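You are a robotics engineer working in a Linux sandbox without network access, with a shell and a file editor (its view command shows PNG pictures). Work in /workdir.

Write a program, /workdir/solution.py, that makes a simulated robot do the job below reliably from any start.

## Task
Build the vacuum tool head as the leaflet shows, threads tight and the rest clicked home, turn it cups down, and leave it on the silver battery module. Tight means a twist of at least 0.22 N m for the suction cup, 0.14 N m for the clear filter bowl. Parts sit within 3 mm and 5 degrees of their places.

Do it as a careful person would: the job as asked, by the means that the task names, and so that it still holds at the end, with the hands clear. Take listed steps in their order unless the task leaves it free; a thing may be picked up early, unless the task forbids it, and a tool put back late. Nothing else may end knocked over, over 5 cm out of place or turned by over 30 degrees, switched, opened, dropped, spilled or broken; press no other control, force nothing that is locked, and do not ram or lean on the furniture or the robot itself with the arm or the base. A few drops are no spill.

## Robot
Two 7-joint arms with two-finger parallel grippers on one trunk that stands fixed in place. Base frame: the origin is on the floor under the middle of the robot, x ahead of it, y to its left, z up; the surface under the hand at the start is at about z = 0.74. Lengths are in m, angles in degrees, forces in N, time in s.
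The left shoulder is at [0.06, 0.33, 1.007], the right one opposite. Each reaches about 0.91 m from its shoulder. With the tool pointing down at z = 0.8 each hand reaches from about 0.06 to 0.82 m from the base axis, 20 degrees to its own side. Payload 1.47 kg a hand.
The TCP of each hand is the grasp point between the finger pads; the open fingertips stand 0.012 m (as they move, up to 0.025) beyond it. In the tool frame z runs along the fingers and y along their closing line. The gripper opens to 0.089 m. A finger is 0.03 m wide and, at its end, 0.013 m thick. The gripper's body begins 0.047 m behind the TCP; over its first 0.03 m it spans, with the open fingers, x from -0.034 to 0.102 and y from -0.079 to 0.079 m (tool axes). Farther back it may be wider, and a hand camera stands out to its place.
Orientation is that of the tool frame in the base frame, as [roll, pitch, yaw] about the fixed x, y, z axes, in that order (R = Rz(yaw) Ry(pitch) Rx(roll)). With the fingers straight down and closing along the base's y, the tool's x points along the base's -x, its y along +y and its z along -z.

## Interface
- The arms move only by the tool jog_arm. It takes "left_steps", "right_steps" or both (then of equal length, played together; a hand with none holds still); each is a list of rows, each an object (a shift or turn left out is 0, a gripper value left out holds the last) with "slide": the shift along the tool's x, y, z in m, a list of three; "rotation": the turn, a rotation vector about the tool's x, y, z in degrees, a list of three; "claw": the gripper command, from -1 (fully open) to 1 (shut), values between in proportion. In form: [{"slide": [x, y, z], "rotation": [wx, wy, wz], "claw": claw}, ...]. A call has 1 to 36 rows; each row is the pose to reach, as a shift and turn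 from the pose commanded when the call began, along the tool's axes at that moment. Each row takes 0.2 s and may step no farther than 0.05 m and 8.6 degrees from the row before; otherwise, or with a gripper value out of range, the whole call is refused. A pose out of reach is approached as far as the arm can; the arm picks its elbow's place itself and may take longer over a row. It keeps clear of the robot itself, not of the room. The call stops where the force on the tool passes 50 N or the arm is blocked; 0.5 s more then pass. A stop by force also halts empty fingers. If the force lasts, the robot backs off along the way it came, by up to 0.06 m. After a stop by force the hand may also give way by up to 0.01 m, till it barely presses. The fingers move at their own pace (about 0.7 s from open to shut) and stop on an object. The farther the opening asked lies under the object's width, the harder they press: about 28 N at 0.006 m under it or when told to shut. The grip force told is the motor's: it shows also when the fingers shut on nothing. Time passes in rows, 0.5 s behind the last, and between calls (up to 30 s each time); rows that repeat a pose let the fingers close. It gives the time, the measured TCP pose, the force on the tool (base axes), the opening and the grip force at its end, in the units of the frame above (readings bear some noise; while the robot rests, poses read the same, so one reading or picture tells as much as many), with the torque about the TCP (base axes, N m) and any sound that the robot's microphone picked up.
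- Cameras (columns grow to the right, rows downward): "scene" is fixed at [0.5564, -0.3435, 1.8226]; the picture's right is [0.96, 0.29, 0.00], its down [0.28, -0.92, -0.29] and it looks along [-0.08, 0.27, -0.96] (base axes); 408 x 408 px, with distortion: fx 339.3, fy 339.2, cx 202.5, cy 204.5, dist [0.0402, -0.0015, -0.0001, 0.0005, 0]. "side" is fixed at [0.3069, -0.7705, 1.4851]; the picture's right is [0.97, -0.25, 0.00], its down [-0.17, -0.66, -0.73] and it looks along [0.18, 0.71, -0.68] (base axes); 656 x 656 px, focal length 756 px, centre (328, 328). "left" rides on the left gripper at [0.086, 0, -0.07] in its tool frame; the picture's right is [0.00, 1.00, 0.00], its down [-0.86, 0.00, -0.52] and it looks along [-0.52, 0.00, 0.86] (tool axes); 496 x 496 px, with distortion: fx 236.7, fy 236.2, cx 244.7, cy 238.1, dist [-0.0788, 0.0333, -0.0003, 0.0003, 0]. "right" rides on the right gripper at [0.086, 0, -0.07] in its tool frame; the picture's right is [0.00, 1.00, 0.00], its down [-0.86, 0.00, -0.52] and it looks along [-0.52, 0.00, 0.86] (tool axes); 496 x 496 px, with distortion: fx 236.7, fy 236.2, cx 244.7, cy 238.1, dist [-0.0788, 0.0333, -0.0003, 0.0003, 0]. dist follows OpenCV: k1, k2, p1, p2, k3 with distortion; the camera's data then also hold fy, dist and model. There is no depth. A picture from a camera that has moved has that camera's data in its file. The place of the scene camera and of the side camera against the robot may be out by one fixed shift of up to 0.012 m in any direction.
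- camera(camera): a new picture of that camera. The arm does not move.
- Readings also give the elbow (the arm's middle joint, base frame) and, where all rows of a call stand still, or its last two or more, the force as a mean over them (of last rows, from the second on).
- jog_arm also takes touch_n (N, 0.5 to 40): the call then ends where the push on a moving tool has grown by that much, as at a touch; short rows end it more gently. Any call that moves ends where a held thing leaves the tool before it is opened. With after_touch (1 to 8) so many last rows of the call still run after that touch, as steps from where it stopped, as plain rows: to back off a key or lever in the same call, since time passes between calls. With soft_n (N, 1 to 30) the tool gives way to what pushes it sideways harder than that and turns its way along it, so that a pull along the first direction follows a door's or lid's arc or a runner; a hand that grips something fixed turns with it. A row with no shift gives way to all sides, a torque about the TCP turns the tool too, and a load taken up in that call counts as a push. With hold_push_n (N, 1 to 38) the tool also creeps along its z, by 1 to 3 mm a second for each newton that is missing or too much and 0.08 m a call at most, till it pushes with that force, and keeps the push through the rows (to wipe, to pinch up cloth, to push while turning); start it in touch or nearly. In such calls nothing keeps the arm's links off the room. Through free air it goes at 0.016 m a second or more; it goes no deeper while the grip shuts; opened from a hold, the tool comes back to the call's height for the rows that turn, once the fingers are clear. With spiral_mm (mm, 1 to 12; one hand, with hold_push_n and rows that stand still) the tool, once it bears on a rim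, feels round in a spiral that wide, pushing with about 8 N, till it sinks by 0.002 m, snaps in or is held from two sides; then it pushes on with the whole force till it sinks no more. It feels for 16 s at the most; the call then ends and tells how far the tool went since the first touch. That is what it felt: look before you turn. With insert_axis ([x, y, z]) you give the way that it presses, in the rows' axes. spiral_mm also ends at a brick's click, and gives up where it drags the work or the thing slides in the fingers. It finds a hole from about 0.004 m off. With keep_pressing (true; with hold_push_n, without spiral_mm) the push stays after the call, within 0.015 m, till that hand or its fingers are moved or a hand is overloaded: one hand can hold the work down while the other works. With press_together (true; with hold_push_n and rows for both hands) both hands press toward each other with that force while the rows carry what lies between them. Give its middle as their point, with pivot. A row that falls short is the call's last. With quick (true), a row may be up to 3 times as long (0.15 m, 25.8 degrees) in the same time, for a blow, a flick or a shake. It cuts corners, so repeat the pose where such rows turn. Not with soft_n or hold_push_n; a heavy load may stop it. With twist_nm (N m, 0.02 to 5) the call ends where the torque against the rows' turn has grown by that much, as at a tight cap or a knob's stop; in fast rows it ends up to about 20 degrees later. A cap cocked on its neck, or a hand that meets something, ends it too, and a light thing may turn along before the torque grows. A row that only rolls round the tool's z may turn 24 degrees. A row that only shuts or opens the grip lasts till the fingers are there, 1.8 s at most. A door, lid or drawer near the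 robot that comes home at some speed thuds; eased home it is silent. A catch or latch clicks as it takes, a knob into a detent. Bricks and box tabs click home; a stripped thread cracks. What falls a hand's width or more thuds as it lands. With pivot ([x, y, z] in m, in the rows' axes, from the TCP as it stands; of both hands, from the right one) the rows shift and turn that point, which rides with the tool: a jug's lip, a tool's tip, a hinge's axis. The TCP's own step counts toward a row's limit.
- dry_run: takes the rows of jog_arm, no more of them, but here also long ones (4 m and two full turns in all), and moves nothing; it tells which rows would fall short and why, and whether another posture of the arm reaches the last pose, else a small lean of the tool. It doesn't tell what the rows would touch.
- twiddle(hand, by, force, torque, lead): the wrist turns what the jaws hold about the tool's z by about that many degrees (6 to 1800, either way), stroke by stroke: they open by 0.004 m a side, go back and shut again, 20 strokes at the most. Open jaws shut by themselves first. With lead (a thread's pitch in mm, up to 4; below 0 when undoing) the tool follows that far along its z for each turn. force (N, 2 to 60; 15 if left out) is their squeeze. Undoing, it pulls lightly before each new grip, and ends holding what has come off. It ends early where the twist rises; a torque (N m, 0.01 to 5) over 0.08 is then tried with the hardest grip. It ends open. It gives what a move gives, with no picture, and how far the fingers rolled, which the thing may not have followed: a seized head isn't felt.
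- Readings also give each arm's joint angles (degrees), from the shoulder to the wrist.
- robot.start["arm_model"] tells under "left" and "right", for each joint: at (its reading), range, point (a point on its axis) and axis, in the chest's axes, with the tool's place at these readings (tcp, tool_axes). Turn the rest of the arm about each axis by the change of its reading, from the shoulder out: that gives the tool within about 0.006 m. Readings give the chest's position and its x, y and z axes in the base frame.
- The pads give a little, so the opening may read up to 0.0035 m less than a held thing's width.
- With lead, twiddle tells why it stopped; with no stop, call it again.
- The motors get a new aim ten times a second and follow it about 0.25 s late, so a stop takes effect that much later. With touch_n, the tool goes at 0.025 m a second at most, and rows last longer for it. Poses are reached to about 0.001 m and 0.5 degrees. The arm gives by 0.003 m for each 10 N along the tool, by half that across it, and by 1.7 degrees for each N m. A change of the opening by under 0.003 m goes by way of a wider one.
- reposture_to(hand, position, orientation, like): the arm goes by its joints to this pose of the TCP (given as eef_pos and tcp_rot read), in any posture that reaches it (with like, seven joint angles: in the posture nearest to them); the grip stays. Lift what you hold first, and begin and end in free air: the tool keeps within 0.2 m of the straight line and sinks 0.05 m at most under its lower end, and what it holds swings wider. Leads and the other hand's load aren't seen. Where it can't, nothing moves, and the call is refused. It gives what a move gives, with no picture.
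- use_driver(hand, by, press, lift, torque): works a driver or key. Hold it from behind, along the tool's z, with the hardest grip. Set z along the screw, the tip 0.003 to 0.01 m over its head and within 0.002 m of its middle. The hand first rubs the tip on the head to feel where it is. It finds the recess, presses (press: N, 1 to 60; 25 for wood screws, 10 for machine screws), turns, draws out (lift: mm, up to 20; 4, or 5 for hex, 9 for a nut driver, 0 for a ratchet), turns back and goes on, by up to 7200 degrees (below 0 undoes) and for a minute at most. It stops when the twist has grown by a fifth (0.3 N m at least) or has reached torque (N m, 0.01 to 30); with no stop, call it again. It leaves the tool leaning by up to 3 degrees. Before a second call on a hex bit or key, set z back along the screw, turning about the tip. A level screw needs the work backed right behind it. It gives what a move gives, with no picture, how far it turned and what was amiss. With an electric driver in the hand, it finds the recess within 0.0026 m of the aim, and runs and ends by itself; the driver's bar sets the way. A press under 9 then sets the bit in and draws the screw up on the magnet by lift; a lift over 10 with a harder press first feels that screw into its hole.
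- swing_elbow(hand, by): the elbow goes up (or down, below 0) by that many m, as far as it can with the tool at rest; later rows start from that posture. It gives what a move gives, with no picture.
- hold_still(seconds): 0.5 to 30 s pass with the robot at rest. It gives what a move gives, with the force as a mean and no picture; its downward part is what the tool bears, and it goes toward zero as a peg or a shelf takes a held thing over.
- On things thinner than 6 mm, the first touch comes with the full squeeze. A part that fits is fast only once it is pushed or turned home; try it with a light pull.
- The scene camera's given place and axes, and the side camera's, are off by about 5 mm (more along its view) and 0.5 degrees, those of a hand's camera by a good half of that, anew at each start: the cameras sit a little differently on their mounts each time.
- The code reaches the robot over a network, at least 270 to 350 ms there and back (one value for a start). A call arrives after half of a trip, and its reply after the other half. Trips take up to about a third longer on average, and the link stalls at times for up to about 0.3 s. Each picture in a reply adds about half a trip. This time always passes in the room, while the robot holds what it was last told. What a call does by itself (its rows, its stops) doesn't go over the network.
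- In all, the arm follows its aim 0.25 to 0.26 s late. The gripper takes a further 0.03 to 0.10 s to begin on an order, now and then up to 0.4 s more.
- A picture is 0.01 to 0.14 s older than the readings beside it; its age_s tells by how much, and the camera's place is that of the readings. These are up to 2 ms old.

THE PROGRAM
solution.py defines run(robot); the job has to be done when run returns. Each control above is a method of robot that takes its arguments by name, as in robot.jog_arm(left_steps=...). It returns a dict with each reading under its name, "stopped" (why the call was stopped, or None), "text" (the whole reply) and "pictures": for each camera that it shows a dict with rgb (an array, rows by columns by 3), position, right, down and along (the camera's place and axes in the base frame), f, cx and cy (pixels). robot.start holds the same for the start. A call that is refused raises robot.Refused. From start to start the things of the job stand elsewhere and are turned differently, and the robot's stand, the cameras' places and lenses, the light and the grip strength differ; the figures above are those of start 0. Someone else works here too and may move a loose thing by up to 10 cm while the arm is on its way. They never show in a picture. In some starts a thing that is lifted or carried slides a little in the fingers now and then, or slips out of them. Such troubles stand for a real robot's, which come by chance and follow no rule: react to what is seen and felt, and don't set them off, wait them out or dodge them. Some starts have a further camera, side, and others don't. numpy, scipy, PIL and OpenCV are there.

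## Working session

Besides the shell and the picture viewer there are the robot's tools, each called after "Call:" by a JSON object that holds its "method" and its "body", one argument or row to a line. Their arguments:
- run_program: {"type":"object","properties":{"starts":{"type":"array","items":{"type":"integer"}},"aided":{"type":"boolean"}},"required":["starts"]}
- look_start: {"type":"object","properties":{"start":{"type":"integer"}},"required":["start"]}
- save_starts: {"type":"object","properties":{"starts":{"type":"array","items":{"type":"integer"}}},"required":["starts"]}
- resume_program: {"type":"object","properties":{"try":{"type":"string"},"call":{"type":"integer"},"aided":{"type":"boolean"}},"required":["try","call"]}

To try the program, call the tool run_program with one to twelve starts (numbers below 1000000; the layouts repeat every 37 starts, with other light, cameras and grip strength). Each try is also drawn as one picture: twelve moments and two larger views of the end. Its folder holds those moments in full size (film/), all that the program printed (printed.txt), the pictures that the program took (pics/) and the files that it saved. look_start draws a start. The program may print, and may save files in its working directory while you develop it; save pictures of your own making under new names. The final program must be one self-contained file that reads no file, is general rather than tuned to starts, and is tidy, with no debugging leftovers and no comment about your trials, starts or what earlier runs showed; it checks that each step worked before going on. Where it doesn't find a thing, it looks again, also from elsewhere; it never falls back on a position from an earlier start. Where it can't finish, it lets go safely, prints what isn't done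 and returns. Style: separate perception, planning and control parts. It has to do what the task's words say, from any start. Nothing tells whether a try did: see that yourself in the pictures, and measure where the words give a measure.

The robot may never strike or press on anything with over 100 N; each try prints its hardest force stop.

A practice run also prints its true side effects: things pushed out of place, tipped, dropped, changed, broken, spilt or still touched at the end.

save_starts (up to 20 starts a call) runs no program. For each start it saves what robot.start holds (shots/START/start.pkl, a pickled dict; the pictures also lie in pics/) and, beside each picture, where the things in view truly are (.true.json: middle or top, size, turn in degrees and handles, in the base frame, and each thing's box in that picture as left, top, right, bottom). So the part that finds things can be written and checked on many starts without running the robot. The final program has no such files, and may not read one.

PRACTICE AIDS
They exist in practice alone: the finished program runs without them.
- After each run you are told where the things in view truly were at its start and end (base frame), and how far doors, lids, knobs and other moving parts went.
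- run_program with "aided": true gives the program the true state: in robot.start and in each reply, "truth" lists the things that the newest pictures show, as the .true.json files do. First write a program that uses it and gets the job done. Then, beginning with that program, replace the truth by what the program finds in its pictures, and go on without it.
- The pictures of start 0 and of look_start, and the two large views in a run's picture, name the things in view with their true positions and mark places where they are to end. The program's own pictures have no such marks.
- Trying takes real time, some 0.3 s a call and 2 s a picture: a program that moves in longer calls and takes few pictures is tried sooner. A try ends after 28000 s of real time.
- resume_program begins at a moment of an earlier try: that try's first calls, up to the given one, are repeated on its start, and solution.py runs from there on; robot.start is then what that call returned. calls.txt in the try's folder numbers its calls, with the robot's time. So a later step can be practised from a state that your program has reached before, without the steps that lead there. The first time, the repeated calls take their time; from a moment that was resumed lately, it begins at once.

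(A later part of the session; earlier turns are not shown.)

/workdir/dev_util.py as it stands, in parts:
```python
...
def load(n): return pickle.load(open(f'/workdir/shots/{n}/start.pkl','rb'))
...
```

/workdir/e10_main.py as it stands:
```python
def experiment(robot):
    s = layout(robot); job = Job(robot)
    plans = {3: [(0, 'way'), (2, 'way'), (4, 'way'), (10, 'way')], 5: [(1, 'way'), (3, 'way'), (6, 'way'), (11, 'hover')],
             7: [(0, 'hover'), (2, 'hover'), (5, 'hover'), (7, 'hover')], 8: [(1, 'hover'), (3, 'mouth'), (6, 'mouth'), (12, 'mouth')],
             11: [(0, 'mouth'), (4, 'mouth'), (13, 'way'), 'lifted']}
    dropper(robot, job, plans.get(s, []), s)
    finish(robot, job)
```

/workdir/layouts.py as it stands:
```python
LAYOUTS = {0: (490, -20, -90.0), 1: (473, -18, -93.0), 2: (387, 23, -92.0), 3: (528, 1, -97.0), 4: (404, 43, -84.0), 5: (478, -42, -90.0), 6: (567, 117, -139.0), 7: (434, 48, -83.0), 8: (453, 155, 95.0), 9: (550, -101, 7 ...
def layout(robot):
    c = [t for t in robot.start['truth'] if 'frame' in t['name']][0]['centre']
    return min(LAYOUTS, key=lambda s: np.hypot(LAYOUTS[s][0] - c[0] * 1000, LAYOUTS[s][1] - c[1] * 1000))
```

Call:
{"method": "run_program", "body": {
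  "starts": [9,10,13,17,20,33,6,3,5,7,8,11],
  "aided": true
}}

```text
start 9: the program ran to its end; ended at 1952 s after 828 calls; force stops 0; side effects: none; picture: runs/022_start9/film.png
truly, at the start (base frame, m): silver battery module top [0.61, -0.4, 0.837], turned -90.0 degrees; tool head frame middle [0.55, -0.101, 0.778], turned 71.0 degrees; red spacer middle [0.439, 0.079, 0.76], turned -166.0 degrees; red spacer middle [0.526, 0.151, 0.76], turned -53.0 degrees; red spacer middle [0.5, 0.097, 0.76], turned -100.0 degrees; red spacer middle [0.761, -0.063, 0.76], turned 18.0 degrees; white filter middle [0.625, 0.148, 0.752], turned 144.0 degrees; suction cup middle [0.674, 0.064, 0.758], turned 133.0 degrees; suction cup middle [0.724, 0.202, 0.758], turned -25.0 degrees; suction cup middle [0.746, -0.227, 0.758], turned -78.0 degrees; suction cup middle [0.631, 0.25, 0.758], turned -41.0 degrees; clear filter bowl middle [0.697, -0.087, 0.759], turned 94.0 degrees; yellow ejector middle [0.779, 0.0, 0.757], turned -77.0 degrees; black silencer middle [0.828, 0.072, 0.752], turned -160.0 degrees; orange tipped sensor middle [0.658, -0.003, 0.758], turned 154.0 degrees; orange tipped sensor middle [0.689, -0.194, 0.758], turned 56.0 degrees
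truly, at the end (base frame, m): silver battery module top [0.61, -0.4, 0.837], turned -90.0 degrees; tool head frame middle [0.554, -0.109, 0.778], turned 75.0 degrees; red spacer middle [0.565, -0.198, 0.787], turned -156.0 degrees; red spacer middle [0.608, -0.04, 0.787], turned -69.0 degrees; red spacer middle [0.499, -0.179, 0.787], turned -122.0 degrees; red spacer middle [0.542, -0.022, 0.787], turned 160.0 degrees; white filter middle [0.547, -0.134, 0.786], turned 121.0 degrees; suction cup middle [0.608, -0.039, 0.829], turned 124.0 degrees; suction cup middle [0.542, -0.021, 0.829], turned -51.0 degrees; suction cup middle [0.565, -0.197, 0.825], turned 63.0 degrees; suction cup middle [0.5, -0.18, 0.825], turned 51.0 degrees; clear filter bowl middle [0.547, -0.134, 0.786], turned -104.0 degrees; yellow ejector middle [0.563, -0.075, 0.785], turned -51.0 degrees; black silencer middle [0.563, -0.075, 0.805], turned -168.0 degrees; orange tipped sensor middle [0.592, -0.11, 0.785], turned 122.0 degrees; orange tipped sensor middle [0.52, -0.091, 0.785], turned 46.0 degrees
Trying again, as the right hand did not get there: stopped in row 4 (right hand): the held thing left the tool; the commanded pose is now the measured one.
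Trying again, as the right hand was stopped on its way up: stopped in row 7 (right hand): the held thing left the tool; the commanded pose is now the measured one.
Trying again, as jog_arm was refused: row 1 steps farther than a row can; nothing moved.
Trying again, as the right hand did not get there: stopped in row 1 (right hand): the held thing left the tool; the commanded pose is now the measured one.
Trying again, as the left hand did not get there: it fell short.
Trying again, as the left hand did not get there: it fell short.
Trying again, as the left hand did not get there: it fell short.
Trying again, as the left hand did not get there: it fell short.
Trying again, as the left hand did not get there: it fell short.
Giving up, as the left hand did not get there: it fell short.
Not done: tighten a suction cup; tighten a suction cup; stand the head on the module.
cpu 141

start 10: the program ran to its end; ended at 1542 s after 736 calls; force stops 0; side effects: none; picture: runs/022_start10/film.png
truly, at the start (base frame, m): silver battery module top [0.46, -0.35, 0.837], turned -90.0 degrees; tool head frame middle [0.353, -0.09, 0.778], turned 100.0 degrees; red spacer middle [0.561, 0.103, 0.76], turned -137.0 degrees; red spacer middle [0.678, 0.212, 0.76], turned 137.0 degrees; red spacer middle [0.368, 0.116, 0.76], turned 81.0 degrees; red spacer middle [0.568, -0.032, 0.76], turned 92.0 degrees; white filter middle [0.554, 0.228, 0.752], turned 128.0 degrees; suction cup middle [0.42, 0.179, 0.758], turned -12.0 degrees; suction cup middle [0.625, 0.039, 0.758], turned -137.0 degrees; suction cup middle [0.634, -0.045, 0.758], turned -22.0 degrees; suction cup middle [0.459, 0.333, 0.758], turned 81.0 degrees; clear filter bowl middle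 [0.316, 0.068, 0.759], turned -67.0 degrees; yellow ejector middle [0.574, 0.166, 0.757], turned -150.0 degrees; black silencer middle [0.49, 0.087, 0.752], turned -27.0 degrees; orange tipped sensor middle [0.613, 0.134, 0.758], turned 177.0 degrees; orange tipped sensor middle [0.59, -0.255, 0.758], turned -112.0 degrees
truly, at the end (base frame, m): silver battery module top [0.46, -0.35, 0.837], turned -90.0 degrees; tool head frame middle [0.461, -0.349, 0.902], turned -90.0 degrees; red spacer middle [0.495, -0.431, 0.893], turned 144.0 degrees; red spacer middle [0.427, -0.43, 0.893], turned -81.0 degrees; red spacer middle [0.496, -0.266, 0.893], turned -82.0 degrees; red spacer middle [0.427, -0.267, 0.893], turned -81.0 degrees; white filter middle [0.461, -0.323, 0.892], turned -77.0 degrees; suction cup middle [0.495, -0.267, 0.855], turned 54.0 degrees; suction cup middle [0.495, -0.431, 0.855], turned 56.0 degrees; suction cup middle [0.427, -0.267, 0.855], turned -68.0 degrees; suction cup middle [0.427, -0.431, 0.855], turned -143.0 degrees; clear filter bowl middle [0.461, -0.323, 0.894], turned -53.0 degrees; yellow ejector middle [0.461, -0.385, 0.895], turned 135.0 degrees; black silencer middle [0.461, -0.385, 0.874], turned 61.0 degrees; orange tipped sensor middle [0.498, -0.358, 0.895], turned -134.0 degrees; orange tipped sensor middle [0.424, -0.358, 0.895], turned 86.0 degrees
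The head is built and stands on the module.
cpu 70

start 13: the program ran to its end; ended at 1406 s after 666 calls; force stops 0; side effects: none; picture: runs/022_start13/film.png
truly, at the start (base frame, m): silver battery module top [0.46, -0.3, 0.837], turned -90.0 degrees; tool head frame middle [0.386, -0.004, 0.778], turned 100.0 degrees; red spacer middle [0.647, 0.196, 0.76], turned 120.0 degrees; red spacer middle [0.349, 0.283, 0.76], turned -10.0 degrees; red spacer middle [0.565, 0.084, 0.76], turned -18.0 degrees; red spacer middle [0.364, 0.33, 0.76], turned -79.0 degrees; white filter middle [0.447, 0.219, 0.752], turned 111.0 degrees; suction cup middle [0.526, 0.283, 0.758], turned 131.0 degrees; suction cup middle [0.39, 0.187, 0.758], turned 48.0 degrees; suction cup middle [0.667, 0.04, 0.758], turned -173.0 degrees; suction cup middle [0.514, 0.062, 0.758], turned 93.0 degrees; clear filter bowl middle [0.611, 0.387, 0.759], turned 95.0 degrees; yellow ejector middle [0.468, 0.148, 0.757], turned 72.0 degrees; black silencer middle [0.517, 0.114, 0.752], turned 145.0 degrees; orange tipped sensor middle [0.575, -0.04, 0.758], turned -162.0 degrees; orange tipped sensor middle [0.307, 0.148, 0.758], turned -19.0 degrees
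truly, at the end (base frame, m): tool head frame middle [0.461, -0.301, 0.902], turned -90.0 degrees; red spacer middle [0.428, -0.218, 0.893], turned -72.0 degrees; red spacer middle [0.494, -0.382, 0.893], turned 114.0 degrees; red spacer middle [0.495, -0.219, 0.893], turned 65.0 degrees; red spacer middle [0.426, -0.382, 0.893], turned 129.0 degrees; white filter middle [0.461, -0.274, 0.892], turned -88.0 degrees; suction cup middle [0.427, -0.382, 0.855], turned 143.0 degrees; suction cup middle [0.496, -0.219, 0.855], turned -148.0 degrees; suction cup middle [0.495, -0.383, 0.855], turned 40.0 degrees; suction cup middle [0.428, -0.218, 0.855], turned 166.0 degrees; clear filter bowl middle [0.461, -0.275, 0.894], turned 171.0 degrees; yellow ejector middle [0.461, -0.337, 0.895], turned -98.0 degrees; black silencer middle [0.461, -0.337, 0.874], turned -161.0 degrees; orange tipped sensor middle [0.424, -0.309, 0.895], turned 133.0 degrees; orange tipped sensor middle [0.498, -0.31, 0.895], turned 32.0 degrees; silver battery module middle [0.46, -0.3, 0.794], turned -90.0 degrees
Trying again, as the right hand did not get there: stopped in row 2 (right hand): the held thing left the tool; the commanded pose is now the measured one.
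The head is built and stands on the module.
cpu 77

start 17: the program ran to its end; ended at 1610 s after 717 calls; force stops 0; side effects: none; picture: runs/022_start17/film.png
truly, at the start (base frame, m): silver battery module top [0.61, -0.4, 0.837], turned -90.0 degrees; tool head frame middle [0.52, -0.109, 0.778], turned -100.0 degrees; red spacer middle [0.679, 0.182, 0.76], turned -11.0 degrees; red spacer middle [0.64, -0.018, 0.76], turned 75.0 degrees; red spacer middle [0.557, 0.115, 0.76], turned 161.0 degrees; red spacer middle [0.708, 0.0, 0.76], turned 38.0 degrees; white filter middle [0.479, 0.18, 0.752], turned -57.0 degrees; suction cup middle [0.746, 0.221, 0.758], turned -146.0 degrees; suction cup middle [0.834, 0.084, 0.758], turned -138.0 degrees; suction cup middle [0.678, -0.138, 0.758], turned 77.0 degrees; suction cup middle [0.752, -0.087, 0.758], turned 74.0 degrees; clear filter bowl middle [0.563, 0.164, 0.759], turned 16.0 degrees; yellow ejector middle [0.698, 0.13, 0.757], turned 143.0 degrees; black silencer middle [0.444, 0.038, 0.752], turned 37.0 degrees; orange tipped sensor middle [0.631, 0.131, 0.758], turned -2.0 degrees; orange tipped sensor middle [0.551, 0.035, 0.758], turned 18.0 degrees
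truly, at the end (base frame, m): silver battery module top [0.61, -0.4, 0.837], turned -90.0 degrees; tool head frame middle [0.61, -0.41, 0.902], turned 90.0 degrees; red spacer middle [0.575, -0.328, 0.893], turned -4.0 degrees; red spacer middle [0.576, -0.492, 0.893], turned -82.0 degrees; red spacer middle [0.644, -0.492, 0.893], turned -161.0 degrees; red spacer middle [0.643, -0.328, 0.893], turned -6.0 degrees; white filter middle [0.61, -0.437, 0.892], turned 74.0 degrees; suction cup middle [0.644, -0.492, 0.855], turned 25.0 degrees; suction cup middle [0.643, -0.328, 0.855], turned 69.0 degrees; suction cup middle [0.576, -0.492, 0.855], turned 119.0 degrees; suction cup middle [0.575, -0.328, 0.855], turned 79.0 degrees; clear filter bowl middle [0.61, -0.436, 0.894], turned 160.0 degrees; yellow ejector middle [0.61, -0.374, 0.895], turned -168.0 degrees; black silencer middle [0.61, -0.374, 0.874], turned -21.0 degrees; orange tipped sensor middle [0.647, -0.401, 0.895], turned -8.0 degrees; orange tipped sensor middle [0.573, -0.401, 0.895], turned -17.0 degrees
The head is built and stands on the module.
cpu 76

start 20: the program ran to its end; ended at 958 s after 413 calls; force stops 0; side effects: none; picture: runs/022_start20/film.png
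truly, at the start (base frame, m): silver battery module top [0.61, -0.25, 0.837], turned -90.0 degrees; tool head frame middle [0.599, 0.051, 0.778], turned -1.0 degrees; red spacer middle [0.491, 0.214, 0.76], turned 4.0 degrees; red spacer middle [0.674, 0.367, 0.76], turned 7.0 degrees; red spacer middle [0.467, 0.298, 0.76], turned -17.0 degrees; red spacer middle [0.774, 0.417, 0.76], turned -172.0 degrees; white filter middle [0.528, 0.362, 0.752], turned -75.0 degrees; suction cup middle [0.754, 0.071, 0.758], turned 162.0 degrees; suction cup middle [0.669, 0.159, 0.758], turned 142.0 degrees; suction cup middle [0.726, 0.241, 0.758], turned -6.0 degrees; suction cup middle [0.595, 0.402, 0.758], turned -68.0 degrees; clear filter bowl middle [0.614, 0.275, 0.759], turned 65.0 degrees; yellow ejector middle [0.795, -0.067, 0.757], turned 158.0 degrees; black silencer middle [0.739, 0.348, 0.752], turned 77.0 degrees; orange tipped sensor middle [0.74, -0.102, 0.758], turned 52.0 degrees; orange tipped sensor middle [0.807, 0.009, 0.758], turned -85.0 degrees
truly, at the end (base frame, m): silver battery module top [0.61, -0.25, 0.837], turned -90.0 degrees; tool head frame middle [0.602, 0.04, 0.778], turned -2.0 degrees; red spacer middle [0.519, 0.009, 0.787], turned -16.0 degrees; red spacer middle [0.575, 0.175, 0.76], turned -78.0 degrees; red spacer middle [0.521, 0.077, 0.787], turned -41.0 degrees; red spacer middle [0.774, 0.417, 0.76], turned -172.0 degrees; white filter middle [0.576, 0.041, 0.786], turned -106.0 degrees; suction cup middle [0.754, 0.071, 0.758], turned 162.0 degrees; suction cup middle [0.669, 0.159, 0.758], turned 142.0 degrees; suction cup middle [0.726, 0.241, 0.758], turned -6.0 degrees; suction cup middle [0.595, 0.402, 0.758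], turned -68.0 degrees; clear filter bowl middle [0.576, 0.041, 0.786], turned -161.0 degrees; yellow ejector middle [0.638, 0.039, 0.785], turned 81.0 degrees; black silencer middle [0.638, 0.039, 0.805], turned 48.0 degrees; orange tipped sensor middle [0.612, 0.077, 0.785], turned 80.0 degrees; orange tipped sensor middle [0.609, 0.003, 0.785], turned -113.0 degrees
Trying again, as there is no way to the seat of the red spacer.
Trying again, as there is no way to the seat of the red spacer.
Trying again, as there is no way to the seat of the red spacer.
Trying again, as there is no way to the seat of the red spacer.
Trying again, as there is no way to the seat of the red spacer.
Giving up, as there is no way to the seat of the red spacer.
Not done: fit a red spacer; fit a red spacer; fit a suction cup; fit a suction cup; fit a suction cup; fit a suction cup; tighten a suction cup; tighten a suction cup; tighten a suction cup; tighten a suction cup; stand the head on the module.
cpu 75

start 33: the program ran to its end; ended at 1758 s after 818 calls; force stops 0; side effects: none; picture: runs/022_start33/film.png
truly, at the start (base frame, m): silver battery module top [0.61, -0.2, 0.837], turned -90.0 degrees; tool head frame middle [0.558, 0.14, 0.778], turned -98.0 degrees; red spacer middle [0.525, 0.338, 0.76], turned -149.0 degrees; red spacer middle [0.483, 0.308, 0.76], turned -162.0 degrees; red spacer middle [0.621, -0.005, 0.76], turned -118.0 degrees; red spacer middle [0.696, 0.117, 0.76], turned -42.0 degrees; white filter middle [0.457, 0.06, 0.752], turned 111.0 degrees; suction cup middle [0.63, 0.336, 0.758], turned 152.0 degrees; suction cup middle [0.699, 0.02, 0.758], turned 78.0 degrees; suction cup middle [0.828, 0.089, 0.758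], turned -97.0 degrees; suction cup middle [0.473, 0.45, 0.758], turned 0.0 degrees; clear filter bowl middle [0.606, 0.467, 0.759], turned 168.0 degrees; yellow ejector middle [0.736, -0.057, 0.757], turned 70.0 degrees; black silencer middle [0.56, 0.444, 0.752], turned 78.0 degrees; orange tipped sensor middle [0.699, 0.19, 0.758], turned -2.0 degrees; orange tipped sensor middle [0.836, 0.164, 0.758], turned 174.0 degrees
truly, at the end (base frame, m): silver battery module top [0.61, -0.2, 0.837], turned -90.0 degrees; tool head frame middle [0.611, -0.21, 0.902], turned 91.0 degrees; red spacer middle [0.575, -0.129, 0.893], turned 143.0 degrees; red spacer middle [0.647, -0.291, 0.893], turned 164.0 degrees; red spacer middle [0.644, -0.127, 0.893], turned -153.0 degrees; red spacer middle [0.579, -0.293, 0.893], turned 31.0 degrees; white filter middle [0.612, -0.237, 0.892], turned -128.0 degrees; suction cup middle [0.579, -0.293, 0.855], turned 81.0 degrees; suction cup middle [0.575, -0.129, 0.855], turned 170.0 degrees; suction cup middle [0.643, -0.128, 0.855], turned -46.0 degrees; suction cup middle [0.647, -0.292, 0.855], turned 94.0 degrees; clear filter bowl middle [0.612, -0.236, 0.894], turned 70.0 degrees; yellow ejector middle [0.61, -0.174, 0.895], turned -41.0 degrees; black silencer middle [0.61, -0.174, 0.874], turned -48.0 degrees; orange tipped sensor middle [0.574, -0.202, 0.895], turned -16.0 degrees; orange tipped sensor middle [0.648, -0.201, 0.895], turned 177.0 degrees
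Trying again, as the yellow ejector cannot be reached.
Trying again, as the left hand shut to 0 mm instead of 40.
Trying again, as there is no room to turn the suction cup.
The head is built and stands on the module.
cpu 105

start 6: the program ran to its end; ended at 1536 s after 712 calls; force stops 0; side effects: th bowl is still touched; picture: runs/022_start6/film.png
truly, at the start (base frame, m): silver battery module top [0.56, -0.2, 0.837], turned -90.0 degrees; tool head frame middle [0.567, 0.117, 0.778], turned -139.0 degrees; red spacer middle [0.706, 0.468, 0.76], turned 120.0 degrees; red spacer middle [0.78, 0.398, 0.76], turned 35.0 degrees; red spacer middle [0.516, 0.304, 0.76], turned 160.0 degrees; red spacer middle [0.395, 0.415, 0.76], turned 153.0 degrees; white filter middle [0.769, 0.058, 0.752], turned 12.0 degrees; suction cup middle [0.52, 0.38, 0.758], turned 124.0 degrees; suction cup middle [0.435, 0.344, 0.758], turned 112.0 degrees; suction cup middle [0.561, 0.529, 0.758], turned -7.0 degrees; suction cup middle [0.598, 0.403, 0.758], turned 124.0 degrees; clear filter bowl middle [0.448, 0.438, 0.759], turned -175.0 degrees; yellow ejector middle [0.729, 0.071, 0.757], turned 10.0 degrees; black silencer middle [0.556, 0.311, 0.752], turned 10.0 degrees; orange tipped sensor middle [0.703, -0.019, 0.758], turned -43.0 degrees; orange tipped sensor middle [0.767, 0.222, 0.758], turned 111.0 degrees
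truly, at the end (base frame, m): silver battery module top [0.56, -0.2, 0.837], turned -90.0 degrees; tool head frame middle [0.523, 0.078, 0.963], turned -125.0 degrees; red spacer middle [0.598, 0.125, 0.973], turned 103.0 degrees; red spacer middle [0.503, -0.009, 0.972], turned -8.0 degrees; red spacer middle [0.542, 0.164, 0.972], turned 162.0 degrees; red spacer middle [0.447, 0.03, 0.971], turned 123.0 degrees; white filter middle [0.538, 0.099, 0.971], turned 28.0 degrees; suction cup middle [0.447, 0.031, 1.009], turned -129.0 degrees; suction cup middle [0.542, 0.165, 1.01], turned -120.0 degrees; suction cup middle [0.502, -0.008, 1.01], turned 86.0 degrees; suction cup middle [0.598, 0.125, 1.011], turned -116.0 degrees; clear filter bowl middle [0.538, 0.099, 0.971], turned -54.0 degrees; yellow ejector middle [0.502, 0.049, 0.97], turned -1.0 degrees; black silencer middle [0.502, 0.049, 0.99], turned -2.0 degrees; orange tipped sensor middle [0.487, 0.092, 0.97], turned -43.0 degrees; orange tipped sensor middle [0.548, 0.049, 0.971], turned 127.0 degrees
Trying again, as the suction cup is not where it was.
Trying again, as the left hand did not get there: it fell short.
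Trying again, as the left hand did not get there: it fell short.
Trying again, as the left hand did not get there: it fell short.
Trying again, as the left hand did not get there: it fell short.
Trying again, as the left hand did not get there: it fell short.
Giving up, as the left hand did not get there: it fell short.
Giving up, as the left hand did not get there: it fell short.
Not done: stand the head on the module.
cpu 76

start 3: the program ran to its end; ended at 464 s after 146 calls; force stops 0; side effects: th filter on the floor; picture: runs/022_start3/film.png
truly, at the start (base frame, m): silver battery module top [0.61, -0.3, 0.837], turned -90.0 degrees; tool head frame middle [0.528, 0.001, 0.778], turned -97.0 degrees; red spacer middle [0.634, 0.195, 0.76], turned -26.0 degrees; red spacer middle [0.585, 0.236, 0.76], turned -173.0 degrees; red spacer middle [0.516, 0.259, 0.76], turned -106.0 degrees; red spacer middle [0.536, 0.211, 0.76], turned -30.0 degrees; white filter middle [0.461, 0.358, 0.752], turned -116.0 degrees; suction cup middle [0.492, 0.151, 0.758], turned -93.0 degrees; suction cup middle [0.676, 0.281, 0.758], turned -143.0 degrees; suction cup middle [0.699, -0.045, 0.758], turned -34.0 degrees; suction cup middle [0.634, 0.119, 0.758], turned 23.0 degrees; clear filter bowl middle [0.744, 0.051, 0.759], turned 6.0 degrees; yellow ejector middle [0.431, 0.022, 0.757], turned -57.0 degrees; black silencer middle [0.584, 0.186, 0.752], turned -44.0 degrees; orange tipped sensor middle [0.765, 0.154, 0.758], turned -177.0 degrees; orange tipped sensor middle [0.679, -0.109, 0.758], turned -87.0 degrees
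truly, at the end (base frame, m): silver battery module top [0.61, -0.3, 0.837], turned -90.0 degrees; tool head frame middle [0.528, 0.001, 0.778], turned -97.0 degrees; red spacer middle [0.634, 0.195, 0.76], turned -26.0 degrees; red spacer middle [0.585, 0.236, 0.76], turned -173.0 degrees; red spacer middle [0.516, 0.259, 0.76], turned -106.0 degrees; red spacer middle [0.536, 0.211, 0.76], turned -30.0 degrees; white filter middle [0.354, 0.317, 0.009], turned -79.0 degrees; suction cup middle [0.492, 0.151, 0.758], turned -93.0 degrees; suction cup middle [0.676, 0.281, 0.758], turned -143.0 degrees; suction cup middle [0.699, -0.045, 0.758], turned -34.0 degrees; suction cup middle [0.634, 0.119, 0.758], turned 23.0 degrees; clear filter bowl middle [0.744, 0.051, 0.759], turned 6.0 degrees; yellow ejector middle [0.431, 0.022, 0.757], turned -57.0 degrees; black silencer middle [0.584, 0.186, 0.752], turned -44.0 degrees; orange tipped sensor middle [0.765, 0.154, 0.758], turned -177.0 degrees; orange tipped sensor middle [0.679, -0.109, 0.758], turned -87.0 degrees
Trying again, as the held thing left the tool (on purpose).
Trying again, as the white filter is not where it was.
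Trying again, as no white filter is to be seen.
Trying again, as no white filter is to be seen.
Trying again, as no white filter is to be seen.
Giving up, as no white filter is to be seen.
Not done: fit a white filter; fit a clear filter bowl; fit a yellow ejector; fit a black silencer; fit a orange tipped sensor; fit a orange tipped sensor; fit a red spacer; fit a red spacer; fit a red spacer; fit a red spacer; fit a suction cup; fit a suction cup; fit a suction cup; fit a suction cup; tighten a clear filter bowl; tighten a suction cup; tighten a suction cup; tighten a suction cup; tighten a suction cup; stand the head on the module.
cpu 148

start 5: the program ran to its end; ended at 1162 s after 457 calls; force stops 0; side effects: none; picture: runs/022_start5/film.png
truly, at the start (base frame, m): silver battery module top [0.56, -0.35, 0.837], turned -90.0 degrees; tool head frame middle [0.478, -0.042, 0.778], turned -90.0 degrees; red spacer middle [0.571, -0.144, 0.76], turned 68.0 degrees; red spacer middle [0.484, 0.152, 0.76], turned -113.0 degrees; red spacer middle [0.573, 0.322, 0.76], turned 168.0 degrees; red spacer middle [0.499, 0.095, 0.76], turned 157.0 degrees; white filter middle [0.625, 0.322, 0.752], turned -55.0 degrees; suction cup middle [0.675, -0.144, 0.758], turned -158.0 degrees; suction cup middle [0.445, 0.304, 0.758], turned -85.0 degrees; suction cup middle [0.718, 0.057, 0.758], turned 18.0 degrees; suction cup middle [0.633, -0.056, 0.758], turned -8.0 degrees; clear filter bowl middle [0.702, 0.15, 0.759], turned 84.0 degrees; yellow ejector middle [0.558, 0.143, 0.757], turned -105.0 degrees; black silencer middle [0.686, 0.235, 0.752], turned -121.0 degrees; orange tipped sensor middle [0.651, 0.169, 0.758], turned -120.0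 degrees; orange tipped sensor middle [0.614, 0.105, 0.758], turned -19.0 degrees
truly, at the end (base frame, m): silver battery module top [0.56, -0.35, 0.837], turned -90.0 degrees; tool head frame middle [0.483, -0.046, 0.778], turned -90.0 degrees; red spacer middle [0.504, -0.071, 0.777], turned 33.0 degrees; red spacer middle [0.484, 0.152, 0.76], turned -113.0 degrees; red spacer middle [0.573, 0.322, 0.76], turned 168.0 degrees; red spacer middle [0.499, 0.095, 0.76], turned 157.0 degrees; white filter middle [0.483, -0.021, 0.786], turned -94.0 degrees; suction cup middle [0.675, -0.144, 0.758], turned -158.0 degrees; suction cup middle [0.445, 0.304, 0.758], turned -85.0 degrees; suction cup middle [0.718, 0.057, 0.758], turned 18.0 degrees; suction cup middle [0.633, -0.056, 0.758], turned -8.0 degrees; clear filter bowl middle [0.483, -0.02, 0.786], turned 9.0 degrees; yellow ejector middle [0.483, -0.082, 0.785], turned -88.0 degrees; black silencer middle [0.483, -0.082, 0.805], turned 162.0 degrees; orange tipped sensor middle [0.52, -0.055, 0.785], turned -114.0 degrees; orange tipped sensor middle [0.446, -0.055, 0.785], turned -41.0 degrees
Trying again, as the held thing left the tool (on purpose).
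Trying again, as jog_arm was refused: row 1 steps farther than a row can; nothing moved.
Trying again, as the held thing left the tool (on purpose).
Trying again, as the held thing left the tool (on purpose).
Trying again, as the fingers cannot get at the fallen red spacer.
Trying again, as the fingers cannot get at the fallen red spacer.
Trying again, as the fingers cannot get at the fallen red spacer.
Trying again, as the fingers cannot get at the fallen red spacer.
Giving up, as the fingers cannot get at the fallen red spacer.
Not done: fit a red spacer; fit a red spacer; fit a red spacer; fit a red spacer; fit a suction cup; fit a suction cup; fit a suction cup; fit a suction cup; tighten a suction cup; tighten a suction cup; tighten a suction cup; tighten a suction cup; stand the head on the module.
cpu 169

start 7: the program ran to its end; ended at 521 s after 179 calls; force stops 0; side effects: none; picture: runs/022_start7/film.png
truly, at the start (base frame, m): silver battery module top [0.46, -0.3, 0.837], turned -90.0 degrees; tool head frame middle [0.434, 0.048, 0.778], turned -83.0 degrees; red spacer middle [0.424, 0.231, 0.76], turned 17.0 degrees; red spacer middle [0.544, 0.417, 0.76], turned 78.0 degrees; red spacer middle [0.515, 0.181, 0.76], turned -91.0 degrees; red spacer middle [0.561, -0.044, 0.76], turned -4.0 degrees; white filter middle [0.689, -0.119, 0.752], turned -31.0 degrees; suction cup middle [0.556, 0.088, 0.758], turned -76.0 degrees; suction cup middle [0.461, 0.379, 0.758], turned 78.0 degrees; suction cup middle [0.336, 0.314, 0.758], turned 132.0 degrees; suction cup middle [0.486, 0.244, 0.758], turned -14.0 degrees; clear filter bowl middle [0.631, 0.197, 0.759], turned -28.0 degrees; yellow ejector middle [0.406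, 0.282, 0.757], turned -48.0 degrees; black silencer middle [0.489, -0.095, 0.752], turned 137.0 degrees; orange tipped sensor middle [0.419, 0.182, 0.758], turned 161.0 degrees; orange tipped sensor middle [0.321, 0.099, 0.758], turned 113.0 degrees
truly, at the end (base frame, m): silver battery module top [0.46, -0.3, 0.837], turned -90.0 degrees; tool head frame middle [0.434, 0.048, 0.778], turned -83.0 degrees; red spacer middle [0.424, 0.231, 0.76], turned 17.0 degrees; red spacer middle [0.544, 0.417, 0.76], turned 78.0 degrees; red spacer middle [0.515, 0.181, 0.76], turned -91.0 degrees; red spacer middle [0.561, -0.044, 0.76], turned -4.0 degrees; white filter middle [0.433, 0.137, 0.776], turned -171.0 degrees; suction cup middle [0.556, 0.088, 0.758], turned -76.0 degrees; suction cup middle [0.461, 0.379, 0.758], turned 78.0 degrees; suction cup middle [0.336, 0.314, 0.758], turned 132.0 degrees; suction cup middle [0.486, 0.244, 0.758], turned -14.0 degrees; clear filter bowl middle [0.631, 0.197, 0.759], turned -28.0 degrees; yellow ejector middle [0.406, 0.282, 0.757], turned -48.0 degrees; black silencer middle [0.489, -0.095, 0.752], turned 137.0 degrees; orange tipped sensor middle [0.419, 0.182, 0.758], turned 161.0 degrees; orange tipped sensor middle [0.321, 0.099, 0.758], turned 113.0 degrees
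Trying again, as the white filter is not where it was.
Trying again, as the held thing left the tool (on purpose).
Trying again, as the white filter is not where it was.
Trying again, as the white filter is not where it was.
Trying again, as the white filter is not where it was.
Giving up, as the white filter is not where it was.
Not done: fit a white filter; fit a clear filter bowl; fit a yellow ejector; fit a black silencer; fit a orange tipped sensor; fit a orange tipped sensor; fit a red spacer; fit a red spacer; fit a red spacer; fit a red spacer; fit a suction cup; fit a suction cup; fit a suction cup; fit a suction cup; tighten a clear filter bowl; tighten a suction cup; tighten a suction cup; tighten a suction cup; tighten a suction cup; stand the head on the module.
cpu 135

start 8: the program ran to its end; ended at 493 s after 171 calls; force stops 0; side effects: th bowl on the floor; picture: runs/022_start8/film.png
truly, at the start (base frame, m): silver battery module top [0.51, -0.2, 0.837], turned -90.0 degrees; tool head frame middle [0.453, 0.155, 0.778], turned 95.0 degrees; red spacer middle [0.562, 0.115, 0.76], turned -32.0 degrees; red spacer middle [0.621, 0.423, 0.76], turned 111.0 degrees; red spacer middle [0.438, -0.007, 0.76], turned -97.0 degrees; red spacer middle [0.422, 0.291, 0.76], turned 70.0 degrees; white filter middle [0.549, 0.221, 0.752], turned 134.0 degrees; suction cup middle [0.729, 0.096, 0.758], turned -167.0 degrees; suction cup middle [0.498, 0.351, 0.758], turned -8.0 degrees; suction cup middle [0.613, 0.34, 0.758], turned 129.0 degrees; suction cup middle [0.466, 0.442, 0.758], turned -111.0 degrees; clear filter bowl middle [0.649, 0.239, 0.759], turned -61.0 degrees; yellow ejector middle [0.365, 0.027, 0.757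], turned 114.0 degrees; black silencer middle [0.604, 0.187, 0.752], turned 18.0 degrees; orange tipped sensor middle [0.59, 0.022, 0.758], turned -64.0 degrees; orange tipped sensor middle [0.702, 0.031, 0.758], turned 1.0 degrees
truly, at the end (base frame, m): silver battery module top [0.51, -0.2, 0.837], turned -90.0 degrees; tool head frame middle [0.451, 0.152, 0.778], turned 93.0 degrees; red spacer middle [0.562, 0.115, 0.76], turned -32.0 degrees; red spacer middle [0.621, 0.423, 0.76], turned 111.0 degrees; red spacer middle [0.438, -0.007, 0.76], turned -97.0 degrees; red spacer middle [0.422, 0.291, 0.76], turned 70.0 degrees; white filter middle [0.453, 0.126, 0.786], turned 118.0 degrees; suction cup middle [0.729, 0.096, 0.758], turned -167.0 degrees; suction cup middle [0.498, 0.351, 0.758], turned -8.0 degrees; suction cup middle [0.613, 0.34, 0.758], turned 129.0 degrees; suction cup middle [0.466, 0.442, 0.758], turned -111.0 degrees; clear filter bowl middle [0.216, 0.211, 0.019], turned -26.0 degrees; yellow ejector middle [0.365, 0.027, 0.757], turned 114.0 degrees; black silencer middle [0.604, 0.187, 0.752], turned 18.0 degrees; orange tipped sensor middle [0.59, 0.022, 0.758], turned -64.0 degrees; orange tipped sensor middle [0.702, 0.031, 0.758], turned 1.0 degrees
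Trying again, as the held thing left the tool (on purpose).
Trying again, as no clear filter bowl is to be seen.
Trying again, as no clear filter bowl is to be seen.
Trying again, as no clear filter bowl is to be seen.
Trying again, as no clear filter bowl is to be seen.
Giving up, as no clear filter bowl is to be seen.
Not done: fit a clear filter bowl; fit a yellow ejector; fit a black silencer; fit a orange tipped sensor; fit a orange tipped sensor; fit a red spacer; fit a red spacer; fit a red spacer; fit a red spacer; fit a suction cup; fit a suction cup; fit a suction cup; fit a suction cup; tighten a clear filter bowl; tighten a suction cup; tighten a suction cup; tighten a suction cup; tighten a suction cup; stand the head on the module.
cpu 117

start 11: the program ran to its end; ended at 491 s after 166 calls; force stops 0; side effects: none; picture: runs/022_start11/film.png
truly, at the start (base frame, m): silver battery module top [0.56, -0.3, 0.837], turned -90.0 degrees; tool head frame middle [0.489, 0.037, 0.778], turned -93.0 degrees; red spacer middle [0.454, 0.221, 0.76], turned -99.0 degrees; red spacer middle [0.622, 0.052, 0.76], turned 126.0 degrees; red spacer middle [0.665, 0.139, 0.76], turned -16.0 degrees; red spacer middle [0.658, -0.001, 0.76], turned -96.0 degrees; white filter middle [0.405, 0.152, 0.752], turned -110.0 degrees; suction cup middle [0.483, 0.346, 0.758], turned -31.0 degrees; suction cup middle [0.585, 0.333, 0.758], turned 26.0 degrees; suction cup middle [0.628, -0.056, 0.758], turned -78.0 degrees; suction cup middle [0.517, 0.223, 0.758], turned 87.0 degrees; clear filter bowl middle [0.619, 0.161, 0.759], turned -100.0 degrees; yellow ejector middle [0.493, 0.287, 0.757], turned 100.0 degrees; black silencer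 middle [0.715, -0.089, 0.752], turned 113.0 degrees; orange tipped sensor middle [0.575, -0.019, 0.758], turned -122.0 degrees; orange tipped sensor middle [0.672, 0.275, 0.758], turned 88.0 degrees
truly, at the end (base frame, m): silver battery module top [0.56, -0.3, 0.837], turned -90.0 degrees; tool head frame middle [0.489, 0.037, 0.778], turned -93.0 degrees; red spacer middle [0.454, 0.221, 0.76], turned -99.0 degrees; red spacer middle [0.622, 0.052, 0.76], turned 126.0 degrees; red spacer middle [0.665, 0.139, 0.76], turned -16.0 degrees; red spacer middle [0.658, -0.001, 0.76], turned -96.0 degrees; white filter middle [0.512, 0.099, 0.779], turned -17.0 degrees; suction cup middle [0.483, 0.346, 0.758], turned -31.0 degrees; suction cup middle [0.585, 0.333, 0.758], turned 26.0 degrees; suction cup middle [0.628, -0.056, 0.758], turned -78.0 degrees; suction cup middle [0.517, 0.223, 0.758], turned 87.0 degrees; clear filter bowl middle [0.619, 0.161, 0.759], turned -100.0 degrees; yellow ejector middle [0.493, 0.287, 0.757], turned 100.0 degrees; black silencer middle [0.715, -0.089, 0.752], turned 113.0 degrees; orange tipped sensor middle [0.575, -0.019, 0.758], turned -122.0 degrees; orange tipped sensor middle [0.672, 0.275, 0.758], turned 88.0 degrees
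Trying again, as the held thing left the tool (on purpose).
Trying again, as the white filter is not where it was.
Trying again, as no white filter is to be seen.
Trying again, as no white filter is to be seen.
Trying again, as the white filter is not where it was.
Giving up, as the white filter is not where it was.
Not done: fit a white filter; fit a clear filter bowl; fit a yellow ejector; fit a black silencer; fit a orange tipped sensor; fit a orange tipped sensor; fit a red spacer; fit a red spacer; fit a red spacer; fit a red spacer; fit a suction cup; fit a suction cup; fit a suction cup; fit a suction cup; tighten a clear filter bowl; tighten a suction cup; tighten a suction cup; tighten a suction cup; tighten a suction cup; stand the head on the module.
cpu 133
```

```bash
cd /workdir
grep -n 'SETBACK\|# dry\|unreachable' runs/022_start9/trace.txt | cut -c1-260 | head -40
```

```text
159:   # SETBACK the right hand did not get there: stopped in row 4 (right hand): the held thing left the tool; the commanded pose is now the measured one
311:   # SETBACK the right hand was stopped on its way up: stopped in row 7 (right hand): the held thing left the tool; the commanded pose is now the measured one
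387:   # SETBACK jog_arm was refused: row 1 steps farther than a row can; nothing moved
538:   # SETBACK the right hand did not get there: stopped in row 1 (right hand): the held thing left the tool; the commanded pose is now the measured one
956:   # SETBACK the left hand did not get there: it fell short
973:   # SETBACK the left hand did not get there: it fell short
997:   # SETBACK the left hand did not get there: it fell short
1014:   # SETBACK the left hand did not get there: it fell short
1038:   # SETBACK the left hand did not get there: it fell short
1055:   # SETBACK the left hand did not get there: it fell short
```

```bash
cd /workdir && for s in 20 33 6; do echo == $s; grep -n 'SETBACK\|# dry\|unreachable' runs/022_start$s/trace.txt | cut -c1-240 | head -12; done
```

```text
== 20
345:   # SETBACK there is no way to the seat of the red spacer
384:   # SETBACK there is no way to the seat of the red spacer
421:   # SETBACK there is no way to the seat of the red spacer
461:   # SETBACK there is no way to the seat of the red spacer
497:   # SETBACK there is no way to the seat of the red spacer
537:   # SETBACK there is no way to the seat of the red spacer
539:   # dry left hand would fall short: row 10, 11, 12 (row 10: joint 7 at its end (1 is at the shoulder); short by 0.0 m and 21.0 degrees; another posture of the arm reaches the last pose)
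540:   # unreachable left [575.61 175.48 781.29] [-0.  0. -1.] 223.50888334688472
== 33
146:   # dry left hand would fall short: row 11 (row 11: the arm is stretched; short by 0.02 m and 222.0 degrees; another posture of the arm reaches the last pose)
147:   # unreachable left [733.27 -46.41 773.08] [ 0.1  -0.56 -0.82] -79.76329747060521
148:   # dry left hand would fall short: row 11 (row 11: the arm is stretched; short by 0.018 m and 214.0 degrees; another posture of the arm reaches the last pose)
149:   # unreachable left [734.95 -43.99 772.28] [ 0.   -0.71 -0.71] -89.76329747060524
150:   # dry left hand would fall short: row 11 (row 11: the arm is stretched; short by 0.018 m and 220.0 degrees; another posture of the arm reaches the last pose)
151:   # unreachable left [732.87 -44.18 772.28] [ 0.13 -0.7  -0.71] -79.76329747060521
152:   # SETBACK the yellow ejector cannot be reached
433:   # SETBACK the left hand shut to 0 mm instead of 40
471:   # dry right hand would fall short: row 5, 6, 7, 8, 9, 10, 11, 12 (row 5: the arm is stretched; short by 0.001 m and 15.0 degrees; another posture of the arm reaches the last pose)
472:   # unreachable right [464.65 344.31 780.96] [ 0.39  0.21 -0.89] 208.36761619158852
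473:   # dry right hand would fall short: row 7, 8, 9, 10, 11, 12, 13, 14 (row 7: the arm is stretched; short by 0.003 m and 19.0 degrees; another posture of the arm reaches the last pose)
474:   # unreachable right [474.76 338.19 780.96] [ 0.01  0.45 -0.89] 268.3676161915885
== 6
438:   # SETBACK the suction cup is not where it was
697:   # dry left hand would fall short: row 12, 13, 14, 15 (row 12: joint 7 at its end (1 is at the shoulder); short by 0.001 m and 77.0 degrees; another posture of the arm reaches the last pose)
698:   # unreachable left [611.28 202.34 836.93] [-0.2  -0.79 -0.57] 255.64548756855496
882:   # SETBACK the left hand did not get there: it fell short
885:   # SETBACK the left hand did not get there: it fell short
888:   # SETBACK the left hand did not get there: it fell short
891:   # SETBACK the left hand did not get there: it fell short
894:   # SETBACK the left hand did not get there: it fell short
897:   # SETBACK the left hand did not get there: it fell short
```

```bash
cd /workdir && sed -n 940,958p runs/022_start9/trace.txt | cut -c1-260; echo; sed -n 380,390p runs/022_start9/trace.txt | cut -c1-260; echo; sed -n 872,886p runs/022_start6/trace.txt | cut -c1-300; python3 - <<'EOF'
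import pickle
for run,rng in (('022_start9',range(738,752)),('022_start6',range(700,712))):
    log=[x for x in pickle.load(open(f'runs/{run}/log.pkl','rb')) if x[0]!='dry_run']
    for i in rng:
        r=log[i][2]
        if 'left_joint angles' in r: print(i,log[i][0],r['left_joint angles'],r['left_eef_pos'],[l[:200] for l in r['text'].split('\n') if 'short' in l])
EOF
```

```text
679 r jog_arm tighten_held>screw_down>set_opening  t=1724 p[ 498.3 -176.8  844.8] r[-179.9, 0.1, 33.4] F[-0.4 -0.4  0.2] T[-0.01, 0.0, 0.02] o52.3 g0  
680 l jog_arm tighten>tighten_held>set_opening  t=1725 p[531.  -11.3 841.4] r[179.8, -55.1, -35.7] F[-0.   0.1  0. ] T[0.0, 0.03, 0.02] o56.5 g0  
681 r jog_arm tighten_held>rise>move  t=1727 p[ 497.7 -176.4  910.3] r[-179.9, 0.0, 33.4] F[-0.4 -0.1 -0.6] T[0.0, 0.0, 0.0] o52.3 g0  
682 l jog_arm tighten_held>rise>move  t=1729 p[530.7 -10.9 909.5] r[179.8, -55.1, -35.8] F[ 0.4 -0.3  0.1] T[0.0, -0.01, 0.0] o56.5 g0  
683 r camera tighten>confirm>look 
   # frame [ 0.29 -0.21  0.06] 0.85 936
   # sits suction cup [-0.07  0.09 66.75] [67] 0.93 223
684 l jog_arm choose>park>travel  t=1737 p[ 329.8  480.5 1048.6] r[-180.0, -0.2, 30.1] F[ 0.  -0.2 -0.1] T[0.03, -0.01, -0.01] o56.5 g0  
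   # TIGHTEN suction cup (82, -34) left (np.int64(150), np.int64(-40)) [ 498.54 -177.44  807.  ] 19.189029246151094 [ 0.4   0.14 -0.91] -2.9250000000000003
685 r jog_arm tighten_held>close_on>travel  t=1739 p[ 492.3 -179.5  910.4] r[179.9, -25.1, 19.5] F[ 0.  -0.8 -0.7] T[0.02, -0.01, 0.0] o56.4 g0  
686 r jog_arm close_on>travel>move {'touch_n': 6} t=1740 p[ 492.1 -179.6  892.3] r[180.0, -25.1, 19.5] F[-0.6 -0.5  0.1] T[0.0, -0.02, 0.03] o56.4 g0  
687 r camera tighten_held>close_on>look 
   # frame [-0.16 -0.37 -0.06] 0.87 1086
688 r jog_arm tighten_held>close_on>descend {'touch_n': 5} t=1745 p[ 491.4 -179.5  842.2] r[-180.0, -25.1, 18.9] F[0.  1.  0.4] T[0.0, -0.02, -0.02] o56.4 g0  
689 r jog_arm tighten_held>grasp>set_opening  t=1747 p[ 491.9 -179.6  842.4] r[-180.0, -25.2, 19.1] F[-0.8 -0.3  0.5] T[-0.02, -0.07, -0.02] o39.8 g22  
690 l jog_arm tighten_held>close_on>travel  t=1751 p[525.5 112.4 951. ] r[-179.7, 0.0, 91.1] F[ 0.3 -0.5  0.2] T[0.02, 0.02, -0.01] o52.1 g0 left hand out of reach, approached as far as the arm can: row 15 (row 15: joint 1, 6 at its end (1 is at the shoulder);
   # SETBACK the left hand did not get there: it fell short
   # frame [0.553, -0.108, 0.778] y75.0 t0 [0.74, 0.816]
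691 r jog_arm clear_hands>withdraw>set_opening  t=1752 p[ 492.8 -179.9  842.4] r[180.0, -25.0, 19.0] F[-0.4 -0.6  0.5] T[0.01, 0.01, 0.01] o48.3 g0  

273 l jog_arm stand_up>set_down>travel  t=770 p[698.6 393.8 909.8] r[179.9, 29.0, 93.9] F[ 0.3  0.6 -0.3] T[-0.01, 0.01, -0.01] o18.9 g22  
274 l jog_arm set_down>travel>move {'touch_n': 6} t=775 p[698.3 394.7 821.8] r[179.9, 28.8, 93.9] F[0.  0.3 0.9] T[0.02, 0.0, 0.0] o18.9 g22  
275 l jog_arm set_down>feel_to>move {'touch_n': 3} t=779 p[699.4 394.  771.6] r[179.9, 28.8, 93.9] F[-0.1  0.4  0.4] T[-0.01, 0.01, -0.02] o18.9 g22  stopped in row 14 (left hand): the force on the tool changed by as muc
   # down at -0.7
276 l jog_arm set_down>release>set_opening  t=780 p[698.7 393.4 771.8] r[179.9, 28.8, 93.9] F[0.2 0.4 0.1] T[0.0, 0.02, 0.0] o30.7 g0  
277 l jog_arm release>rise>move  t=783 p[698.5 393.8 909.2] r[179.9, 28.7, 94.0] F[0.2 0.7 0.1] T[-0.01, -0.01, 0.02] o30.7 g0  
278 l jog_arm stand_up>views_around>travel  t=785 p[695.8 394.  909.8] r[179.8, 21.7, 53.7] F[0.1 0.4 0.6] T[0.05, -0.03, 0.01] o88.5 g0 left hand out of reach, approached as far as the arm can: row 7 (row 7: the arm is stretched; short by 0.002 m and 7.0 degr
   # SETBACK jog_arm was refused: row 1 steps farther than a row can; nothing moved
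   # frame [0.555, -0.1, 0.778] y72.0 t0 [0.74, 0.816]
279 l jog_arm wide_views>park>travel  t=790 p[ 330.4  482.4 1051.4] r[179.9, 0.0, 29.8] F[ 0.4 -0.5  0.4] T[0.04, -0.02, 0.02] o88.5 g0  
280 r jog_arm look_again>wide_views>travel  t=794 p[ 659.5 -360.7 1048.3] r[180.0, -24.6, -3.0] F[ 0.8  0.5 -0.1] T[0.03, 0.02, -0.05] o88.8 g0  

   # frame [ 0.12  0.4  -0.19] 0.85 901
   # sits suction cup [ 0.47 -0.02 66.33] [67] 0.89 225
655 r jog_arm lift_by_bowl>park>travel  t=1510 p[ 330.6 -480.6 1050.3] r[-179.7, -0.1, -30.0] F[0.  0.  0.4] T[-0.02, 0.03, -0.02] o51.9 g0  
656 l jog_arm lift_by_bowl>close_on>travel  t=1513 p[588.5 131.2 909.4] r[-179.9, -2.5, -48.8] F[-1.1  0.   0.2] T[-0.02, 0.01, 0.01] o39.5 g0 left hand out of reach, approached as far as the arm can: row 6 (row 6: the arm is stretched; short by 0.004 m and 3.0 degrees) 
657 l jog_arm close_on>travel>move {'touch_n': 6} t=1515 p[587.  128.9 876.3] r[-179.6, -0.4, -49.1] F[-0.6  0.4 -0.8] T[0.0, -0.01, -0.01] o39.5 g0  
658 l camera lift_by_bowl>close_on>look 
   # frame [-0.53 -0.31 -0.47] 0.87 1196
659 l jog_arm lift_by_bowl>close_on>descend {'touch_n': 5} t=1520 p[587.6 126.5 805.9] r[179.9, 0.0, -49.1] F[ 0.  -0.1 -0.5] T[-0.01, -0.03, -0.01] o39.5 g0  
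660 l jog_arm lift_by_bowl>grasp>set_opening  t=1522 p[587.8 126.7 806.2] r[-180.0, 0.0, -49.1] F[0.6 0.2 0.3] T[0.02, -0.05, 0.01] o33.2 g28  
661 l jog_arm deliver>lift_by_bowl>carry  t=1524 p[587.  126.3 879.6] r[-179.6, -0.2, -49.1] F[ 0.4  0.  -7.4] T[0.14, -0.14, 0.02] o33.2 g28 left hand out of reach, approached as far as the arm can: row 6 (row 6: joint 6 at its end (1 is at the shoulder); short by 0.006 m and 0.0 degrees) 
   # SETBACK the left hand did not get there: it fell short
   # frame [0.567, 0.109, 0.851] y-139.0 t1 [0.812, 0.89] spacer [0.652, 0.137, 0.861] y90.0 t1 [0.841, 0.881] spacer [0.527, 0.03, 0.859] y-22.0 t1 [0.839, 0.879] spacer [0.607, 0.188, 0.861] y148.0 t1 [0.841, 0.881] spacer [0.483, 0.081, 0.859] y109.0 t1 [0.839, 0.879] filter [0.587, 0.126, 0.859]
662 l jog_arm deliver>hand_over>carry  t=1528 p[435.4  37.5 989.1] r[179.6, 0.3, -4.8] F[ 0.4 -0.1 -7.3] T[0.22, -0.04, 0.0] o33.2 g27 left hand out of reach, approached as far as the arm can: row 15 (row 15: joint 6, 7 at its end (1 is at the shoulder); short by 0.008 m and 2.0 degrees) 
   # SETBACK the left hand did not get there: it fell short
   # frame [0.433, 0.011, 0.961] y-95.0 t0 [0.922, 0.999]
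739 jog_arm [175.2, -61.5, -89.2, 39.9, 95.9, -85.2, -155.0] [0.6733, 0.1793, 1.05] ['left hand out of reach, approached as far as the arm can: row 12 (row 12: joint 1 at its end (1 is at the shoulder); short by 0.008 m and 1.0 degrees)']
740 jog_arm [77.0, -43.7, -65.3, 110.9, 141.0, -90.6, -131.4] [0.332, 0.4831, 1.0515] []
741 jog_arm [76.9, -43.8, -65.2, 110.9, 141.0, -90.6, -131.4] [0.332, 0.4829, 1.0515] []
743 jog_arm [76.8, -43.7, -65.1, 111.1, 141.0, -90.5, -131.3] [0.3316, 0.4821, 1.0515] []
745 jog_arm [76.8, -43.7, -65.1, 111.1, 141.0, -90.5, -131.3] [0.3317, 0.4823, 1.0514] []
746 jog_arm [97.9, -35.5, -64.3, 112.9, 130.8, -67.2, -134.3] [0.4694, 0.3296, 1.0492] []
748 jog_arm [164.6, -55.6, -100.6, 46.1, 111.8, -83.9, -155.5] [0.6595, 0.2595, 1.0486] []
750 jog_arm [168.2, -46.3, -96.1, 74.0, 119.3, -76.1, -144.7] [0.5492, 0.0696, 1.0491] []Traceback (most recent call last):
  File "<stdin>", line 5, in <module>
IndexError: list index out of range
```

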